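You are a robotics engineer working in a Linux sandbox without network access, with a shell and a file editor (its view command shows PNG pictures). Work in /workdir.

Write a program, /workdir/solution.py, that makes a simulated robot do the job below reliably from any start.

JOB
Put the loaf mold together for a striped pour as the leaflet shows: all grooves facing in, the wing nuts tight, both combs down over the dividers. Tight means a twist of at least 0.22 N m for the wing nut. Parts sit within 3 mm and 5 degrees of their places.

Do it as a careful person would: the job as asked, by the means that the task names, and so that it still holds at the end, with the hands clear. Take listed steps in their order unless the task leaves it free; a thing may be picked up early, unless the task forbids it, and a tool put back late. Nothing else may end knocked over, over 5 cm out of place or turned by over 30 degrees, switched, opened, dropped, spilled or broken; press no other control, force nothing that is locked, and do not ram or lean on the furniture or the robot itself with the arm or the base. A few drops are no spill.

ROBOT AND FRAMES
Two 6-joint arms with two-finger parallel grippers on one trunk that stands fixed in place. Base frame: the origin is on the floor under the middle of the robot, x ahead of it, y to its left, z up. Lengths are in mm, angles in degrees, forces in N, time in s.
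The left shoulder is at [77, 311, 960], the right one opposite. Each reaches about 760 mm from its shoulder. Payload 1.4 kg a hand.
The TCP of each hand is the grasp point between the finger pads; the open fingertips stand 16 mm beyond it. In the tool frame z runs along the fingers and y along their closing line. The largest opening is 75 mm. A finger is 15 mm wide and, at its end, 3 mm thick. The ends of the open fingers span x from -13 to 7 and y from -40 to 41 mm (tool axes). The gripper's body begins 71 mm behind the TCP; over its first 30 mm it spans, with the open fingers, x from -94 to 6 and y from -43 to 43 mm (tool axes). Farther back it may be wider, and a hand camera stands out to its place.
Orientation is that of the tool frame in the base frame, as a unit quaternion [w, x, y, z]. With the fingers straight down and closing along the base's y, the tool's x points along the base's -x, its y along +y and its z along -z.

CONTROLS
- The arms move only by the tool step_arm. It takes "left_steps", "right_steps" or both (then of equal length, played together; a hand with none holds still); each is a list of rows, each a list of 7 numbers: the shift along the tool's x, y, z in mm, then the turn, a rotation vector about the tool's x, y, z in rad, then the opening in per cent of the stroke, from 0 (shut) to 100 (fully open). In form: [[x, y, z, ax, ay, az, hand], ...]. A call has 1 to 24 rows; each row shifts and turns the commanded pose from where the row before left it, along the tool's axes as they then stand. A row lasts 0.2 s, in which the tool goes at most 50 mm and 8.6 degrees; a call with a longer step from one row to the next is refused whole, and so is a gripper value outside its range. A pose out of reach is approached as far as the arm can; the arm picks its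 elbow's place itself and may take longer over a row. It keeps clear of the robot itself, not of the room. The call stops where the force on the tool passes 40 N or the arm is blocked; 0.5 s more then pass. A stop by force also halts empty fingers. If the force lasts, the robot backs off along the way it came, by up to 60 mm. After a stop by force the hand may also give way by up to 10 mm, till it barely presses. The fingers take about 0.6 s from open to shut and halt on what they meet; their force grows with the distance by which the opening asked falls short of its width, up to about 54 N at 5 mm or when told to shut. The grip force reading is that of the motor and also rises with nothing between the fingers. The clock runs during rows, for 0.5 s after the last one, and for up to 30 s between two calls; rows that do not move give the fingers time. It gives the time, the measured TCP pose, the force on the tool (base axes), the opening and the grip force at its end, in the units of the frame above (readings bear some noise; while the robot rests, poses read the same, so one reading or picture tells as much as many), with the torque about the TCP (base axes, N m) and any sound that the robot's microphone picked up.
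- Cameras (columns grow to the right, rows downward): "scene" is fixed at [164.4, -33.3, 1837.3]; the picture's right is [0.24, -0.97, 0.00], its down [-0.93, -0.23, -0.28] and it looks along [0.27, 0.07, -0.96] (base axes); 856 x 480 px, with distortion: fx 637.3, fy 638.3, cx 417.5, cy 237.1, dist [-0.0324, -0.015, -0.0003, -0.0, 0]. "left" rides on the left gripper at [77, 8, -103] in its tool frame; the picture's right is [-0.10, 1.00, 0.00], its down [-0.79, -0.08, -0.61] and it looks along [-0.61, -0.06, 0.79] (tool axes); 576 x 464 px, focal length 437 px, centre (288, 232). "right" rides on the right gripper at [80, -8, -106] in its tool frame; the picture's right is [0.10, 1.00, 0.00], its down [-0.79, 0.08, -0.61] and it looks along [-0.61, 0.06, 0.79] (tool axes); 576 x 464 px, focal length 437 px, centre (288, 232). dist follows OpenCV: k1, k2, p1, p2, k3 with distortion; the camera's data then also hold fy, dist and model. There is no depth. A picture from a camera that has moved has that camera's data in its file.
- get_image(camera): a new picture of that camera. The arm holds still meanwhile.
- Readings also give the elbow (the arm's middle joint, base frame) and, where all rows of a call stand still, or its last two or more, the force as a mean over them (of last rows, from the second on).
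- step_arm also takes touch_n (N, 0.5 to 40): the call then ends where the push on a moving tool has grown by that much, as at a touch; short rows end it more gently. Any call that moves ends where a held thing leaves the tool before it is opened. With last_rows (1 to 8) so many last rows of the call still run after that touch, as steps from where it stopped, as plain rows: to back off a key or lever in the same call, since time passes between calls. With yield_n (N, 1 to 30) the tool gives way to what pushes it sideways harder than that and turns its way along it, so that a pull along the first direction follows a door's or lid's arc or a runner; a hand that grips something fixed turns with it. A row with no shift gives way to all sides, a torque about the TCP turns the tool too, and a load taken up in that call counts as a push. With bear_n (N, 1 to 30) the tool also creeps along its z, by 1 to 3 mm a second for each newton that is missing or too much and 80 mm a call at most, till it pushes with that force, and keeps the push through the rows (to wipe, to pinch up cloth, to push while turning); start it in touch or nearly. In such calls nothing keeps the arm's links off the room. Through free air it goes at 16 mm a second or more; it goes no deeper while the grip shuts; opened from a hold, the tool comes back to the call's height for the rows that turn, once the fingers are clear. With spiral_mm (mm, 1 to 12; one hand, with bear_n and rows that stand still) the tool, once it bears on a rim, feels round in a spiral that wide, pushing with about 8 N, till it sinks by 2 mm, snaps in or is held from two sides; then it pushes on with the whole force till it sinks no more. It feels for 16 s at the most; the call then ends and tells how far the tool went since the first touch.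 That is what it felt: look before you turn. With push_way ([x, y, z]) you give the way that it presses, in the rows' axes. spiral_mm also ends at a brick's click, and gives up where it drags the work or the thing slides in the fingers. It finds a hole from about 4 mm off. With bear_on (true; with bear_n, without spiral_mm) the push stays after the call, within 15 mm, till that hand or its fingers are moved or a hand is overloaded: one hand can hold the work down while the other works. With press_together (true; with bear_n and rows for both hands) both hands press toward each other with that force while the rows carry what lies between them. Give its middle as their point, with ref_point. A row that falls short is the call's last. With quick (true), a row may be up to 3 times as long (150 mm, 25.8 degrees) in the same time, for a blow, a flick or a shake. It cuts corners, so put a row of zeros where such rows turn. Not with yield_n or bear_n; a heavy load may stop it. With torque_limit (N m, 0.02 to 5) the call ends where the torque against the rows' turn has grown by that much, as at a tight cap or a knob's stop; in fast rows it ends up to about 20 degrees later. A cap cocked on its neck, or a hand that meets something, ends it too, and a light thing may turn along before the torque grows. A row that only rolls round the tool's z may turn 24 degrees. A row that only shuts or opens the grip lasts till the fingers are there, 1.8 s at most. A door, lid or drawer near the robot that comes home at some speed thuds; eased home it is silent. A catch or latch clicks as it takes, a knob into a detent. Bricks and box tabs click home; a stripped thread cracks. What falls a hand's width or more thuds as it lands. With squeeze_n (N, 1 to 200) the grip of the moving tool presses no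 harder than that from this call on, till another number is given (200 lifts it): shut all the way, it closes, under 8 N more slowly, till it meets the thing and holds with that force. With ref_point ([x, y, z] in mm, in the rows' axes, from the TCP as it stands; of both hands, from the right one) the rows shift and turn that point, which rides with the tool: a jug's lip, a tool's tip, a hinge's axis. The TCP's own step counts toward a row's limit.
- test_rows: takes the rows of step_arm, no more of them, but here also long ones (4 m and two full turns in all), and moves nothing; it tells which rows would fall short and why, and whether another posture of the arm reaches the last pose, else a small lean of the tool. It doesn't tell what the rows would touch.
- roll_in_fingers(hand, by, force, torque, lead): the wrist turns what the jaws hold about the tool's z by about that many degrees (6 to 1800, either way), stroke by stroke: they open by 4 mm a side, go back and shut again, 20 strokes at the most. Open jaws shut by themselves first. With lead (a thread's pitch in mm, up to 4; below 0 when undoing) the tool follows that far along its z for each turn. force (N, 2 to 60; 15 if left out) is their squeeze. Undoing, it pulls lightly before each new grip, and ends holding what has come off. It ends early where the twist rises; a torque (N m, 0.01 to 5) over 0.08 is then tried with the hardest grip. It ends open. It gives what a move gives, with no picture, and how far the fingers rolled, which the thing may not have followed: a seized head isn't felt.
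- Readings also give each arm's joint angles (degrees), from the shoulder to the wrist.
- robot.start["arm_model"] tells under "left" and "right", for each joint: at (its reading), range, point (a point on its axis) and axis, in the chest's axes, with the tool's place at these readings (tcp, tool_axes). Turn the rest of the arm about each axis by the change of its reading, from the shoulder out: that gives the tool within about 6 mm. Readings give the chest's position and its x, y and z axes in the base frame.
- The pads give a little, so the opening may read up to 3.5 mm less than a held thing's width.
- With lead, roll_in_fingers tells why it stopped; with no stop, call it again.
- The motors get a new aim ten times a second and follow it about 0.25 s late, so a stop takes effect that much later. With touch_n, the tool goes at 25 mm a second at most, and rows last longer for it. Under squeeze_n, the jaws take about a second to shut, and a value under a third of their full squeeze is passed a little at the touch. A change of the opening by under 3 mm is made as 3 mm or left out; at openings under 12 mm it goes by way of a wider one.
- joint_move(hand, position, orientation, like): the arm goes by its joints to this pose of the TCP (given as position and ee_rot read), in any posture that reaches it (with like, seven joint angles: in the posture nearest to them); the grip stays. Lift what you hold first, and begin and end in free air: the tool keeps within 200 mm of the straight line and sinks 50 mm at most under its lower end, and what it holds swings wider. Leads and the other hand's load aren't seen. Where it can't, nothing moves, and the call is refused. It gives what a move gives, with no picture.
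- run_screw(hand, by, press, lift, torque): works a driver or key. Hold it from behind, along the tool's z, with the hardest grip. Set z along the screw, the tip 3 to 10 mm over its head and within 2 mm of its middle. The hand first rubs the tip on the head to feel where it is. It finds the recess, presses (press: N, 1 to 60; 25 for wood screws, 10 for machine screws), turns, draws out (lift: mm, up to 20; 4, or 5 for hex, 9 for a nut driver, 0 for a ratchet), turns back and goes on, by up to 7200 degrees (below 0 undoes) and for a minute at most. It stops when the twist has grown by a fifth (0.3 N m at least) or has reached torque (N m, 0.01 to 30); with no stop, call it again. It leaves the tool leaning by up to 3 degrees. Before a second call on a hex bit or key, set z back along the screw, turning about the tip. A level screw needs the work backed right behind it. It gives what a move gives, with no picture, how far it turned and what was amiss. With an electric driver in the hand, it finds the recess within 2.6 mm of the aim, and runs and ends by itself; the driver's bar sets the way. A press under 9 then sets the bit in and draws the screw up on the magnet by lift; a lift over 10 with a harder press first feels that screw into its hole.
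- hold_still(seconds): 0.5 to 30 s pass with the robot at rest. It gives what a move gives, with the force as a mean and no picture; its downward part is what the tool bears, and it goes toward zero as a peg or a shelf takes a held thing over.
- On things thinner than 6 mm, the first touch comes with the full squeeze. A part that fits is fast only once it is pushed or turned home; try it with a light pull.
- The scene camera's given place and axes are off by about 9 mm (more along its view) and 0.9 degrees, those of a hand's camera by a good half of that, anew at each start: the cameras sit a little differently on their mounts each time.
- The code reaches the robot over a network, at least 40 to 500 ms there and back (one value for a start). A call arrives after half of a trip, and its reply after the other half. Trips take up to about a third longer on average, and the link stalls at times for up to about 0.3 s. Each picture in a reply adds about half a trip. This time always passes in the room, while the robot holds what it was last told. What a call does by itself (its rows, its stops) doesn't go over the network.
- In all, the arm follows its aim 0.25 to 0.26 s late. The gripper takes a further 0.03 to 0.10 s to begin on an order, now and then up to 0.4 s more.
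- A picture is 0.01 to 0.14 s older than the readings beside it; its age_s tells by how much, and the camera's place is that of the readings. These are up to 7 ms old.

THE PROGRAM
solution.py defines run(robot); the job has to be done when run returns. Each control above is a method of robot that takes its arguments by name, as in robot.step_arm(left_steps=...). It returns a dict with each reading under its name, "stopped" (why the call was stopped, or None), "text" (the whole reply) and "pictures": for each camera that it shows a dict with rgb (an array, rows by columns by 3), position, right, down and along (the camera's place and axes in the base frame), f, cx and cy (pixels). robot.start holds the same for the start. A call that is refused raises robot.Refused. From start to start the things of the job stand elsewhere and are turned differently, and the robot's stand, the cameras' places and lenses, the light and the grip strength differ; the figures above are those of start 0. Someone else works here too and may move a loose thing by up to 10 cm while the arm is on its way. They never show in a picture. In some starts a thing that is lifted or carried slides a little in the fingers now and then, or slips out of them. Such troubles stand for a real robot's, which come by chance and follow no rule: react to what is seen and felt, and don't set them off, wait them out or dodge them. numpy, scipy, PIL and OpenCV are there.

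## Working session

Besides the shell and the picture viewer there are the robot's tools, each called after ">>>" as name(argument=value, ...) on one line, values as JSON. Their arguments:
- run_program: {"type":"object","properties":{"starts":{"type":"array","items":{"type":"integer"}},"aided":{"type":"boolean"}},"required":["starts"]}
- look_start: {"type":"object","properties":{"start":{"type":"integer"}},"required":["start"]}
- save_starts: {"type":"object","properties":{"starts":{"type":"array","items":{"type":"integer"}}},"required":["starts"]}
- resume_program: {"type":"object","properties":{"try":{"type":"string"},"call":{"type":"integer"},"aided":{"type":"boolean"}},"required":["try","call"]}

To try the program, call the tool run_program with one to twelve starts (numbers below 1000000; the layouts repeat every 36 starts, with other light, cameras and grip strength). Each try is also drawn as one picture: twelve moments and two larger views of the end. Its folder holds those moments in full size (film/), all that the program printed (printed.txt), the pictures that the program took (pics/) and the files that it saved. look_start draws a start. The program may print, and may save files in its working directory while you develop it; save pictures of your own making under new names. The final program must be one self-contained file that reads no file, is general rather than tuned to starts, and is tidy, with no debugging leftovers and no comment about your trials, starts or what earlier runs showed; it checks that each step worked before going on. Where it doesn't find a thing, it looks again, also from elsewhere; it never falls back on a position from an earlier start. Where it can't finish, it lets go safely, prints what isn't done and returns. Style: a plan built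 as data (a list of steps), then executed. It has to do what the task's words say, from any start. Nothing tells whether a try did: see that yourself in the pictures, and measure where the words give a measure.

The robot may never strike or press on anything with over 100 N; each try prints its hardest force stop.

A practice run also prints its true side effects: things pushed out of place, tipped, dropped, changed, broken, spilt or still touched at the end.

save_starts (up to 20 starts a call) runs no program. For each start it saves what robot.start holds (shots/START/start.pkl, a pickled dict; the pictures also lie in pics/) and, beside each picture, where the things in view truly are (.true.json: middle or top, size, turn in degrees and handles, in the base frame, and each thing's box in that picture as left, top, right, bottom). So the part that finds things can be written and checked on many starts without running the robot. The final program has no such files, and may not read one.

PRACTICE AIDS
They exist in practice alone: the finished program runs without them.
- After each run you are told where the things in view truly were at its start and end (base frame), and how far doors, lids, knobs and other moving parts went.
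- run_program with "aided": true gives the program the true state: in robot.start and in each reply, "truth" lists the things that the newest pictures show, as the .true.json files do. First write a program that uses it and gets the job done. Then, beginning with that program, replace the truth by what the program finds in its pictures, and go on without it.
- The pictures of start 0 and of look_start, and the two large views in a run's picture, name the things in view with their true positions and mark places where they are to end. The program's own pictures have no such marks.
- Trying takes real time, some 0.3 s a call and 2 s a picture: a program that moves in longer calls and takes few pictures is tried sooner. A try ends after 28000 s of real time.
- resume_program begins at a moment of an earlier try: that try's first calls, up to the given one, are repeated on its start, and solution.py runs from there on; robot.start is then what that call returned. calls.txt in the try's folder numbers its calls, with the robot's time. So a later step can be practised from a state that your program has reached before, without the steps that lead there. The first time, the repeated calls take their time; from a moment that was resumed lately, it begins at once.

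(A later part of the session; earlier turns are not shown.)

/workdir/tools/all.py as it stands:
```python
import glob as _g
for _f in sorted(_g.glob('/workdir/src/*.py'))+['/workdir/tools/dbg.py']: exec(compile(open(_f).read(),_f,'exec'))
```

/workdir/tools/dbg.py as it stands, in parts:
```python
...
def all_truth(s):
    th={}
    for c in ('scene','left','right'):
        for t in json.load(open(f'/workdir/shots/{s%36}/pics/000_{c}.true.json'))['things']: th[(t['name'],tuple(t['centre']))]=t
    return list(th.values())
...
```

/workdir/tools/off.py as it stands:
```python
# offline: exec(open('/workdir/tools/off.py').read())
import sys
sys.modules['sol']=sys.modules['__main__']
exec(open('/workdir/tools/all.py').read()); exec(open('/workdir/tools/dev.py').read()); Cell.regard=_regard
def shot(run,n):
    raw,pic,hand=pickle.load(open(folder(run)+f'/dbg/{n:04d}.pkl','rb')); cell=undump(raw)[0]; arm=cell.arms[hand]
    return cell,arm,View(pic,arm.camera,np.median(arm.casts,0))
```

```bash
cd /workdir; cat runs/014*/notes.txt; python - <<'E'
exec(open('/workdir/tools/off.py').read())
print(sorted((t['foot_top_z'],t['centre'][2],t['tilt']) for s in range(36) for t in all_truth(s) if t['name'].endswith('nut')))
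E
```

```text
[1] camera [  81.73   10.56 -102.98]
[4] lean 0 roll 0 up-in-tool [-0.02 -0.   -1.  ] tcp height 30.9 model lows fingers 17.1 rest [ 92.61 131.89 119.97 141.48] p[423.6   1.9 770.9] aim-read[ -2.3  -0.7 -21. ] F[-1.2  2.2  8.9] M[-0.63 -0.55  0.02] gap 39.9 g 0.1  []
[8] lean 40 roll 0 up-in-tool [-0.63 -0.   -0.78] tcp height 15.4 model lows fingers 0.1 rest [57.06 97.46 16.78 50.78] p[421.3   1.  755.4] aim-read[ -0.8   2.2 -10. ] F[-2.9  2.6  5.8] M[-0.09  0.12 -0.13] gap 39.9 g 0.1  []
[12] lean 48 roll 0 up-in-tool [-0.75  0.   -0.66] tcp height 31.2 model lows fingers 16.5 rest [ 64.4  102.18   8.65  43.53] p[426.4  -1.3 771.2] aim-read[ -0.4   1.4 -17.4] F[-10.3   7.5  14.1] M[ 0.22 -0.23  0.29] gap 39.9 g 0.0  []
[17] lean 56 roll 0 up-in-tool [-0.83  0.   -0.55] tcp height 25.2 model lows fingers 11.4 rest [ 51.18  86.13 -15.69  19.25] p[423.6   1.9 765.2] aim-read[  0.2  -0.1 -10.9] F[-4.6  3.9  6. ] M[ 0.05 -0.12  0.12] gap 39.9 g 0.1  []
[22] lean 64 roll 0 up-in-tool [-0.89 -0.   -0.45] tcp height 37.0 model lows fingers 24.2 rest [ 55.8   87.61 -20.31  14.16] p[424.    2.9 777. ] aim-read[ 0.9 -1.9 -4.1] F[-3.   2.3  9.2] M[0.85 1.03 0.05] gap 40.0 g 0.0  []
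[26] lean -36 roll 0 up-in-tool [ 0.59  0.   -0.81] tcp height 18.0 model lows fingers 4.0 rest [ 12.54  49.93 129.04 104.86] p[301.7 150.3 758. ] aim-read[  0.2   1.2 -12.6] F[ 0.7 -0.2  3.6] M[-0.1  -0.01  0.02] gap 40.0 g 0.1  []
[27] -32 -44 0 unreachable [31.32 73.03 59.97 94.26 90.34 -3.01]
[27] -32 -52 0 unreachable [ 31.34  80.57  47.29 107.45  90.43  -2.92]
[30] lean 40 roll 90 up-in-tool [ 0.01  0.64 -0.76] tcp height 26.5 model lows fingers 1.1 rest [ 40.75  77.09  91.82 100.42] p[427.1   0.7 766.5] aim-read[-0.8 -2.  -8. ] F[-5.3  3.   5.7] M[ 0.02  0.18 -0.01] gap 40.0 g 0.0  []
[35] lean 40 roll -90 up-in-tool [ 0.01 -0.64 -0.76] tcp height 26.7 model lows fingers 1.3 rest [ 41.42  77.75  78.21 100.73] p[423.5  -0.5 766.7] aim-read[ 0.8  0.4 -9.3] F[-3.8  4.4  7.5] M[ 0.12  0.16 -0.02] gap 40.0 g 0.1  []
[40] lean 55 roll 90 up-in-tool [-0.    0.82 -0.57] tcp height 27.2 model lows fingers 0.4 rest [21.25 51.62 72.72 75.97] p[425.   -0.5 767.2] aim-read[-0.8 -0.3 -7.8] F[-1.6  2.1  2.3] M[ 0.01  0.11 -0.02] gap 39.9 g 0.1  []
[45] lean 55 roll -90 up-in-tool [ 0.   -0.83 -0.56] tcp height 28.4 model lows fingers 1.6 rest [21.58 51.75 55.93 76.3 ] p[427.3  -1.5 768.4] aim-read[-1.   0.4 -7.4] F[-3.   1.7  2.8] M[ 0.06  0.06 -0.02] gap 39.9 g 0.0  []
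[([734.0, 760.0], 747.0, 94), ([734.0, 760.0], 747.0, 102), ([734.0, 761.0], 748.0, 88), ([734.0, 762.0], 748.0, 85), ([734.0, 763.0], 749.0, 108), ([734.0, 763.0], 749.0, 109), ([735.0, 757.0], 746.0, 120), ([735.0, 757.0], 746.0, 120), ([735.0, 757.0], 746.0, 120), ([735.0, 757.0], 746.0, 120), ([735.0, 757.0], 746.0, 120), ([735.0, 760.0], 747.0, 90), ([735.0, 760.0], 747.0, 90), ([735.0, 760.0], 747.0, 90), ([735.0, 760.0], 747.0, 90), ([735.0, 760.0], 747.0, 90), ([735.0, 760.0], 747.0, 90), ([735.0, 760.0], 747.0, 90), ([735.0, 760.0], 747.0, 90), ([735.0, 761.0], 748.0, 89), ([735.0, 766.0], 750.0, 88), ([740.0, 755.0], 747.0, 90), ([740.0, 755.0], 747.0, 90), ([740.0, 755.0], 747.0, 90), ([740.0, 755.0], 747.0, 90), ([740.0, 755.0], 747.0, 90), ([740.0, 755.0], 747.0, 90), ([740.0, 755.0], 747.0, 90), ([740.0, 755.0], 747.0, 90), ([740.0, 755.0], 747.0, 90), ([740.0, 755.0], 747.0, 90), ([740.0, 755.0], 747.0, 90), ([740.0, 755.0], 747.0, 90), ([740.0, 755.0], 747.0, 90), ([740.0, 755.0], 747.0, 90), ([740.0, 755.0], 747.0, 90), ([740.0, 755.0], 747.0, 90), ([740.0, 755.0], 747.0, 90), ([740.0, 755.0], 747.0, 90), ([740.0, 755.0], 747.0, 90), ([740.0, 755.0], 747.0, 90), ([740.0, 755.0], 747.0, 90), ([740.0, 755.0], 747.0, 90), ([740.0, 755.0], 747.0, 90), ([740.0, 755.0], 747.0, 90), ([740.0, 755.0], 747.0, 90), ([740.0, 755.0], 747.0, 90), ([740.0, 755.0], 747.0, 90), ([740.0, 755.0], 747.0, 90), ([740.0, 755.0], 747.0, 90), ([740.0, 755.0], 747.0, 90), ([740.0, 755.0], 747.0, 90), ([740.0, 755.0], 747.0, 90), ([740.0, 755.0], 747.0, 90), ([740.0, 755.0], 747.0, 90), ([740.0, 755.0], 747.0, 90), ([740.0, 755.0], 747.0, 90), ([740.0, 755.0], 747.0, 90), ([740.0, 755.0], 747.0, 90), ([740.0, 755.0], 747.0, 90), ([740.0, 755.0], 747.0, 90), ([740.0, 755.0], 747.0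, 90), ([740.0, 755.0], 747.0, 90), ([740.0, 755.0], 747.0, 90), ([740.0, 755.0], 747.0, 90), ([740.0, 755.0], 747.0, 90), ([740.0, 755.0], 747.0, 90), ([740.0, 755.0], 747.0, 90), ([740.0, 755.0], 747.0, 90), ([740.0, 755.0], 747.0, 90), ([740.0, 755.0], 747.0, 90), ([740.0, 755.0], 747.0, 90), ([740.0, 755.0], 747.0, 90), ([740.0, 755.0], 747.0, 90), ([740.0, 755.0], 747.0, 90), ([740.0, 755.0], 747.0, 90), ([740.0, 755.0], 747.0, 90), ([740.0, 755.0], 747.0, 90), ([740.0, 755.0], 747.0, 90), ([740.0, 755.0], 747.0, 90), ([740.0, 755.0], 747.0, 90), ([740.0, 755.0], 747.0, 90), ([740.0, 755.0], 747.0, 90), ([740.0, 755.0], 747.0, 90), ([740.0, 755.0], 747.0, 90), ([740.0, 755.0], 747.0, 90), ([740.0, 755.0], 747.0, 90), ([740.0, 755.0], 747.0, 90), ([740.0, 755.0], 747.0, 90), ([740.0, 755.0], 747.0, 90), ([740.0, 755.0], 747.0, 90), ([740.0, 755.0], 747.0, 90), ([740.0, 755.0], 747.0, 90), ([740.0, 755.0], 747.0, 90), ([740.0, 755.0], 747.0, 90), ([740.0, 755.0], 747.0, 90), ([740.0, 755.0], 747.0, 90), ([740.0, 755.0], 747.0, 90), ([740.0, 755.0], 747.0, 90), ([740.0, 755.0], 747.0, 90), ([740.0, 755.0], 747.0, 90), ([740.0, 755.0], 747.0, 90), ([740.0, 755.0], 747.0, 90), ([740.0, 755.0], 747.0, 90), ([740.0, 755.0], 747.0, 90), ([740.0, 755.0], 747.0, 90), ([740.0, 755.0], 747.0, 90), ([740.0, 755.0], 747.0, 90), ([740.0, 755.0], 747.0, 90), ([740.0, 755.0], 747.0, 90), ([740.0, 755.0], 747.0, 90), ([740.0, 755.0], 747.0, 90), ([740.0, 755.0], 747.0, 90), ([740.0, 755.0], 747.0, 90), ([740.0, 755.0], 747.0, 90), ([740.0, 755.0], 747.0, 90), ([740.0, 755.0], 747.0, 90), ([740.0, 755.0], 747.0, 90), ([740.0, 755.0], 747.0, 90), ([740.0, 755.0], 747.0, 90), ([740.0, 755.0], 747.0, 90), ([740.0, 755.0], 747.0, 90), ([740.0, 759.0], 749.0, 76), ([743.0, 765.0], 754.0, 120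), ([748.0, 763.0], 755.0, 90), ([748.0, 763.0], 755.0, 90), ([748.0, 763.0], 755.0, 90), ([748.0, 763.0], 755.0, 90), ([748.0, 763.0], 755.0, 90), ([748.0, 763.0], 755.0, 90), ([748.0, 763.0], 755.0, 90), ([748.0, 763.0], 755.0, 90), ([748.0, 763.0], 755.0, 90), ([748.0, 763.0], 755.0, 90), ([748.0, 763.0], 755.0, 90), ([748.0, 763.0], 755.0, 90), ([748.0, 763.0], 755.0, 90), ([748.0, 763.0], 755.0, 90), ([748.0, 763.0], 755.0, 90)]
```

```bash
cd /workdir && ls && wc -l src/*.py && cat src/a_kin.py src/b_shapes.py
```

```text
exp
old
pics
runs
shots
solution.py
src
start0
tools
  189 src/a_kin.py
  178 src/b_shapes.py
  297 src/c_fit.py
  161 src/d_belief.py
  141 src/e_space.py
  221 src/f_cell.py
  199 src/g_plan.py
 1386 total
import math
import time
import numpy as np
import cv2
from scipy.sparse.csgraph import dijkstra
from scipy.spatial.transform import Rotation

# ---------------------------------------------------------------- frames

X, Y, Z = np.eye(3)


def unit(v):
    v = np.asarray(v, float)
    return v / (np.linalg.norm(v) + 1e-12)


def rot(v):
    """Rotation matrix of a rotation vector in radians."""
    return cv2.Rodrigues(np.asarray(v, float).reshape(3, 1))[0]


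def rotvec(R):
    return Rotation.from_matrix(R).as_rotvec()


def turn(axis, degrees):
    return rot(unit(axis) * math.radians(degrees))


def frame(R=None, p=(0, 0, 0)):
    T = np.eye(4)
    if R is not None:
        T[:3, :3] = R
    T[:3, 3] = p
    return T


def inv(T):
    return frame(T[:3, :3].T, -T[:3, :3].T @ T[:3, 3])


def apply(T, points):
    return np.asarray(points, float) @ T[:3, :3].T + T[:3, 3]


def shifted(T, d):
    return frame(T[:3, :3], T[:3, 3] + np.asarray(d, float))


def turned_about(T, R, point):
    point = np.asarray(point, float)
    return frame(R @ T[:3, :3], R @ (T[:3, 3] - point) + point)


def between(A, B, s):
    R = rot(s * rotvec(B[:3, :3] @ A[:3, :3].T)) @ A[:3, :3]
    return frame(R, A[:3, 3] + s * (B[:3, 3] - A[:3, 3]))


def apart(A, B):
    """Distance in mm and angle in degrees between two frames."""
    c = (np.trace(A[:3, :3].T @ B[:3, :3]) - 1) / 2
    return float(np.linalg.norm(A[:3, 3] - B[:3, 3])), math.degrees(math.acos(min(1, max(-1, c))))


def twist(T):
    return np.concatenate([T[:3, 3], rotvec(T[:3, :3])])


def untwist(x):
    return frame(rot(x[3:]), x[:3])


def adjoint(T):
    R, (x, y, z) = T[:3, :3], T[:3, 3]
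    A = np.zeros((6, 6))
    A[:3, :3] = A[3:, 3:] = R
    A[:3, 3:] = np.array([[0, -z, y], [z, 0, -x], [-y, x, 0]]) @ R
    return A


def spread(mm, degrees, about=None):
    """Covariance of a pose; `about` is the frame, in the pose's own axes, that the figures refer to."""
    S = np.diag(np.concatenate([np.broadcast_to(mm, 3), np.radians(np.broadcast_to(degrees, 3))]) ** 2)
    return S if about is None else adjoint(about) @ S @ adjoint(about).T


def heading(v):
    return math.degrees(math.atan2(v[1], v[0]))


def wrap(a, period=360.0):
    return (a + period / 2) % period - period / 2


def level(degrees):
    return np.array([math.cos(math.radians(degrees)), math.sin(math.radians(degrees)), 0.0])


def axes_zy(z, y):
    z = unit(z)
    y = unit(y - z * (np.asarray(y, float) @ z))
    return np.column_stack([np.cross(y, z), y, z])


# ---------------------------------------------------------------- arms

SIDE = {'left': -1, 'right': 1}
OTHER = {'left': 'right', 'right': 'left'}
LIMITS = np.array([[-148, 173], [-88, 118], [2, 175], [-88, 88], [2, 178], [-118, 118]], float)
UPPER, FORE, FORE_BEND = 264.0, math.hypot(245, 60), math.atan2(60, 245)
WRIST, HAND, CRANK = 74.0, 166.3, 44.0
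TOOL_DOWN = np.diag([-1.0, 1.0, -1.0])


def shoulder(hand):
    return np.array([60.0, -300.0 * SIDE[hand], 960.0])


def _rx(a):
    c, s = math.cos(a), math.sin(a)
    return np.array([[1, 0, 0], [0, c, -s], [0, s, c]])


def _ry(a):
    c, s = math.cos(a), math.sin(a)
    return np.array([[c, 0, s], [0, 1, 0], [-s, 0, c]])


def _rz(a):
    c, s = math.cos(a), math.sin(a)
    return np.array([[c, -s, 0], [s, c, 0], [0, 0, 1]])


def chain(hand, q):
    """Tool frame, joint points and joint axes for six joint angles."""
    s = SIDE[hand]
    a = np.radians(q)
    R0 = _rz(s * a[0])
    p0 = shoulder(hand)
    p1 = p0 + R0[:, 0] * 20
    R1 = R0 @ _ry(a[1])
    p2 = p1 + R1[:, 2] * UPPER
    R2 = R1 @ _ry(a[2] - math.pi / 2)
    p3 = p2 + R2 @ [245.0, 0, 60.0]
    R3 = R2 @ _ry(a[3] - math.pi / 2)
    p4 = p3 - R3[:, 2] * WRIST
    R4 = R3 @ _rx(-s * (a[4] - math.pi / 2))
    R5 = R4 @ _rz(-s * a[5])
    T = frame(R5 @ TOOL_DOWN, p4 + R5 @ [-CRANK, 0, -HAND])
    y = R0[:, 1]
    return T, np.array([p0, p1, p2, p3, p4, p4]), np.array([s * Z, y, y, y, -s * R3[:, 0], -s * R4[:, 2]])


def forward(hand, q):
    return chain(hand, q)[0]


def inverse(hand, T):
    """Elbow-up joint angles for a tool frame, or None beyond the arm's length."""
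    s = SIDE[hand]
    R5 = T[:3, :3] @ TOOL_DOWN
    w = T[:3, 3] - R5 @ [-CRANK, 0, -HAND] - shoulder(hand)
    az = math.atan2(w[1], w[0])
    M = _rz(-az) @ R5
    pitch = math.atan2(M[0, 2], M[2, 2])
    M = _ry(-pitch) @ M
    yaw = math.atan2(-M[1, 2], M[2, 2])
    M = _rx(-yaw) @ M
    roll = math.atan2(M[1, 0], M[0, 0])
    r = math.hypot(w[0], w[1]) - 20 + WRIST * math.sin(pitch)
    h = w[2] + WRIST * math.cos(pitch)
    c = (r * r + h * h - UPPER ** 2 - FORE ** 2) / (2 * UPPER * FORE)
    if abs(c) > 1:
        return None
    bend = math.acos(c)
    a1 = math.atan2(r, h) - math.atan2(FORE * math.sin(bend), UPPER + FORE * c)
    a2 = bend + FORE_BEND
    q = np.degrees([s * az, a1, a2, pitch + math.pi - a1 - a2, math.pi / 2 - s * yaw, -s * roll])
    q[3] = wrap(q[3])
    return q


def slack(q):
    """Degrees left to the nearest joint limit; a nearly straight elbow counts as one."""
    if q is None:
        return -99.0
    return float(min((q - LIMITS[:, 0]).min(), (LIMITS[:, 1] - q).min(), (q[2] - 25) * 0.5))


# ---------------------------------------------------------------- shapes of the parts

TABLE = 740.0
BOARD_THICK, BASE_THICK, WALL_HIGH = 8.0, 20.0, 70.0
STUD_X, STUD_Y, STUD_TOP = 78.0, 61.0, 98.0
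GROOVE_X, NOTCH_X, NOTCH_DEEP, LANE = 107.0, 33.0, 8.0, 25.0
HUB_RADIUS, HUB_HIGH, WING_THICK = 7.5, 9.6, 3.0
WING = [(7.3, 2.9), (11.6, 4.7), (17.1, 11.2), (17.5, 14.0), (16.0, 18.3), (13.2, 19.2), (9.8, 18.4), (5.6, 9.8)]
BOTH = (-1, 1)
FAR = 999.0


class Shape:
    """Solid boxes, convex edges with their two face normals, and upright rods."""

    def __init__(self, colour, boxes, edges=(), normals=(), rods=(), rounding=0.0):
        self.colour, self.rods, self.rounding = colour, list(rods), rounding
        self.boxes = np.array(boxes, float).reshape(-1, 2, 3)
        self.edges = np.array(edges, float).reshape(-1, 2, 3)
        self.normals = np.array(normals, float).reshape(-1, 2, 3)
        self.bounds = np.array([self.boxes[:, 0].min(0), self.boxes[:, 1].max(0)])
        self.hull = self.bounds[None]

    @property
    def middle(self):
        return self.bounds.mean(0)

    @property
    def corners(self):
        return np.array([[self.bounds[i, 0], self.bounds[j, 1], self.bounds[k, 2]]
                         for i in (0, 1) for j in (0, 1) for k in (0, 1)])

    def add_edges(self, edges, normals):
        self.edges = np.concatenate([self.edges, edges])
        self.normals = np.concatenate([self.normals, normals])

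    def add_ring(self, centre, radius, face, rim=False, sides=12):
        """The mouth of an upright hole, or the rim of an upright cylinder, on the face with this normal."""
        points = np.array([centre + radius * 1.02 * level(360 * k / sides) for k in range(sides + 1)])
        self.add_edges(np.stack([points[:-1], points[1:]], 1),
                       [[face, level(360 * (k + 0.5) / sides) if rim else face] for k in range(sides)])


def joined(items):
    """Merge (low, high, tag) items that continue each other along one axis."""
    for k in (2, 1, 0):
        rest = [j for j in range(3) if j != k]
        merged = []
        for lo, hi, tag in sorted(items, key=lambda it: it[0][k]):
            for m in merged:
                if m[2] == tag and m[1][k] == lo[k] and all(m[0][j] == lo[j] and m[1][j] == hi[j] for j in rest):
                    m[1][k] = hi[k]
                    break
            else:
                merged.append((list(lo), list(hi), tag))
        items = merged
    return items


def carved(colour, length, thickness, height, rounding=0.0, cuts=()):
    """A block standing on z = 0, less the given boxes."""
    lo, hi = [-length / 2, -thickness / 2, 0.0], [length / 2, thickness / 2, height]
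    g = [sorted({lo[k], hi[k]} | {min(max(c[j][k], lo[k]), hi[k]) for c in cuts for j in (0, 1)}) for k in range(3)]
    mid = np.stack(np.meshgrid(*[(np.array(a[1:]) + a[:-1]) / 2 for a in g], indexing='ij'), -1)
    solid = np.ones(mid.shape[:3], bool)
    for a, b in cuts:
        solid &= ~((mid > a) & (mid < b)).all(-1)
    cells = [([g[k][c[k]] for k in range(3)], [g[k][c[k] + 1] for k in range(3)], 0) for c in np.argwhere(solid)]
    lines = []
    for k in range(3):
        a, b = (k + 1) % 3, (k + 2) % 3
        M = np.transpose(np.pad(solid, 1), (k, a, b)).astype(int)[1:-1]
        count = M[:, :-1, :-1] + M[:, 1:, :-1] + M[:, :-1, 1:] + M[:, 1:, 1:]
        for i, j, m in np.argwhere(count == 1):
            p = np.zeros((2, 3))
            p[:, k], p[:, a], p[:, b] = g[k][i:i + 2], g[a][j], g[b][m]
            n = np.zeros((2, 3))
            n[0, a] = 1 if M[i, j, m:m + 2].any() else -1
            n[1, b] = 1 if M[i, j:j + 2, m].any() else -1
            lines.append((p[0], p[1], tuple(n.ravel())))
    lines = joined(lines)
    return Shape(colour, [c[:2] for c in joined(cells)], [e[:2] for e in lines], [e[2] for e in lines], rounding=rounding)


def cut(x, width, y=(-FAR, FAR), z=(-FAR, FAR)):
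    return [x - width / 2, y[0], z[0]], [x + width / 2, y[1], z[1]]


def wall_shape():
    wall = carved('white', 250, 22, WALL_HIGH, 0.0, [cut(s * GROOVE_X, 13, y=(-FAR, -5)) for s in BOTH] +
                  [cut(s * NOTCH_X, 9.5, z=(WALL_HIGH - NOTCH_DEEP, FAR)) for s in BOTH])
    for s in BOTH:
        wall.add_ring(np.array([s * STUD_X, 0, WALL_HIGH]), 3.85, Z)
        wall.add_ring(np.array([s * STUD_X, 0, 0]), 3.85, -Z)
    return wall


def base_shape():
    slab = carved('white', 270, 160, BASE_THICK)
    studs = [(i * STUD_X, j * STUD_Y, BASE_THICK, STUD_TOP - 1, 2.85) for i in BOTH for j in BOTH]
    boxes = [slab.boxes[0]] + [[[x - 2, y - 2, BASE_THICK], [x + 2, y + 2, STUD_TOP]] for x, y, *_ in studs]
    base = Shape('white', boxes, slab.edges, slab.normals, studs, 0.7)
    base.hull = base.boxes + [[-1, -1, 0], [1, 1, 0]]
    return base


def nut_shape():
    half = WING_THICK / 2
    boxes = [[[-a, -b, 0], [a, b, HUB_HIGH]] for a, b in ((6.7, 3), (5.1, 5.1), (3, 6.7))]
    for s in BOTH:
        for r0, r1, z0, z1 in ((7, 11.5, 5, 12), (9, 15, 9, 16), (11, 17.1, 12, 15), (10.5, 16, 15, 18.8)):
            boxes.append([[min(s * r0, s * r1), -half, z0], [max(s * r0, s * r1), half, z1]])
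    nut = Shape('metal', boxes, rods=[(0, 0, 0, HUB_HIGH, HUB_RADIUS)])
    for s in BOTH:
        points = np.array([[s * r, 0, z] for r, z in WING])
            outward = s * unit(np.cross(Y, b - a))
            nut.add_edges([[a + t * half * Y, b + t * half * Y] for t in BOTH], [[t * Y, outward] for t in BOTH])
    for z, face in ((0, -Z), (HUB_HIGH, Z)):
        nut.add_ring(z * Z, HUB_RADIUS, face, rim=True, sides=16)
        nut.add_ring(z * Z, 3.0, face, sides=8)
    nut.bounds = np.array([[-17.5, -HUB_RADIUS, 0], [17.5, HUB_RADIUS, 19.2]])
    nut.hull = np.array([[[-HUB_RADIUS, -HUB_RADIUS, 0], [HUB_RADIUS, HUB_RADIUS, HUB_HIGH]], [[-17.5, -half, 4], [17.5, half, 19.2]]])
    return nut


# Every part stands on z = 0 with its length along x and its grooves, if any, toward -y.
SHAPES = {
    'base': base_shape(),
    'wall': wall_shape(),
    'plate': carved('teal', 110.6, 11.8, WALL_HIGH, 0.25, [cut(k * LANE, 5, y=(-FAR, -0.8)) for k in (-1, 0, 1)]),
    'divider': carved('pink', 209, 3, 85, 0.3),
    'comb': carved('yellow', 144, 8, 38, 0.7, [cut(k * LANE, 5.4, z=(-FAR, 24)) for k in (-1, 0, 1)]),
    'nut': nut_shape(),
    'board': carved('blue', 280, 240, BOARD_THICK, 1.2),
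    'leaflet': carved('white', 420, 2, 297),
}
KILOGRAMS = {'wall': 0.35, 'plate': 0.08, 'divider': 0.06, 'comb': 0.04, 'nut': 0.02, 'base': 0.0}


# ---------------------------------------------------------------- shape of the gripper

STROKE = 75.0
# A finger's outer front edge, inner back edge and inner front edge: x, distance from the pad, z.
FINGER_OUTER = [(6.7, 2.2, 13.4), (6.7, 3.05, 10), (6.8, 4.2, 3), (6.9, 5.55, -5), (7.0, 7.1, -14), (7.2, 11.05, -24),
                (7.3, 15.5, -35), (7.5, 20.0, -46)]
FINGER_BACK = [(-5.1, 0, 13.4), (-8.0, 0, 10), (-12.7, 0, 5), (-18.25, 0.1, -1), (-23.3, 0.4, -7), (-28.4, 0.7, -13),
               (-33.5, 1.0, -19), (-38.5, 1.3, -25)]
FINGER_INNER = [(6.7, 0, 13.4), (6.9, 0.35, -5), (7.3, 2.2, -35)]
# Slabs that enclose a finger: upper z, lower z, reach toward -x, thickness.
FINGER_SLABS = [(14.5, 10, 8, 3.2), (10, 4, 14, 4.3), (4, -4, 21, 5.7), (-4, -14, 30, 7.4), (-14, -22, 37, 10.5),
                (-22, -30, 45, 13.8), (-30, -38, 56, 17), (-38, -48, 74, 21), (-48, -71, 94, 26)]
HAND_BOXES = [([-94, -50, -101], [10, 50, -62]), ([-84, -40, -205], [-6, 40, -101])]


def gripper_shape(gap, camera=None):
    """Both fingers and the palm in the tool frame; with the camera's place, also the camera and its arm."""
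    boxes, edges, normals = [], [], []
    for s in BOTH:
        A, B, C = (np.array(line) * [1, s, 1] + s * gap / 2 * Y for line in (FINGER_OUTER, FINGER_BACK, FINGER_INNER))
        edges += [[A[0], C[0]], [C[0], B[0]], C[:2], C[1:]]
        normals += [[X, Z], [-s * Y, Z], [X, -s * Y], [X, -s * Y]]
        for k in range(len(A) - 1):
            edges += [A[k:k + 2], B[k:k + 2]]
            normals += [[X, s * unit(np.cross(X, A[k + 1] - A[k]))], [-s * Y, unit(np.cross(Y, B[k + 1] - B[k]))]]
        for hi, lo, back, thick in FINGER_SLABS:
            inner, outer = s * gap / 2, s * (gap / 2 + thick)
            boxes.append([[-back, min(inner, outer), lo], [7.5, max(inner, outer), hi]])
    boxes += HAND_BOXES
    if camera is not None:
        boxes += [[camera + [-18, -18, -30], camera + [28, 18, 12]], [[-6, -18, -160], [camera[0], 18, -112]]]
    gripper = Shape('dark', boxes, edges, normals)
    gripper.hull = gripper.boxes.copy()
    for fingers in np.split(gripper.hull[:2 * len(FINGER_SLABS)], 2):
        fingers[:, 0, 0], fingers[0, 1, 2] = [-5.1, *fingers[:-1, 0, 0]], 13.6
    return gripper
```

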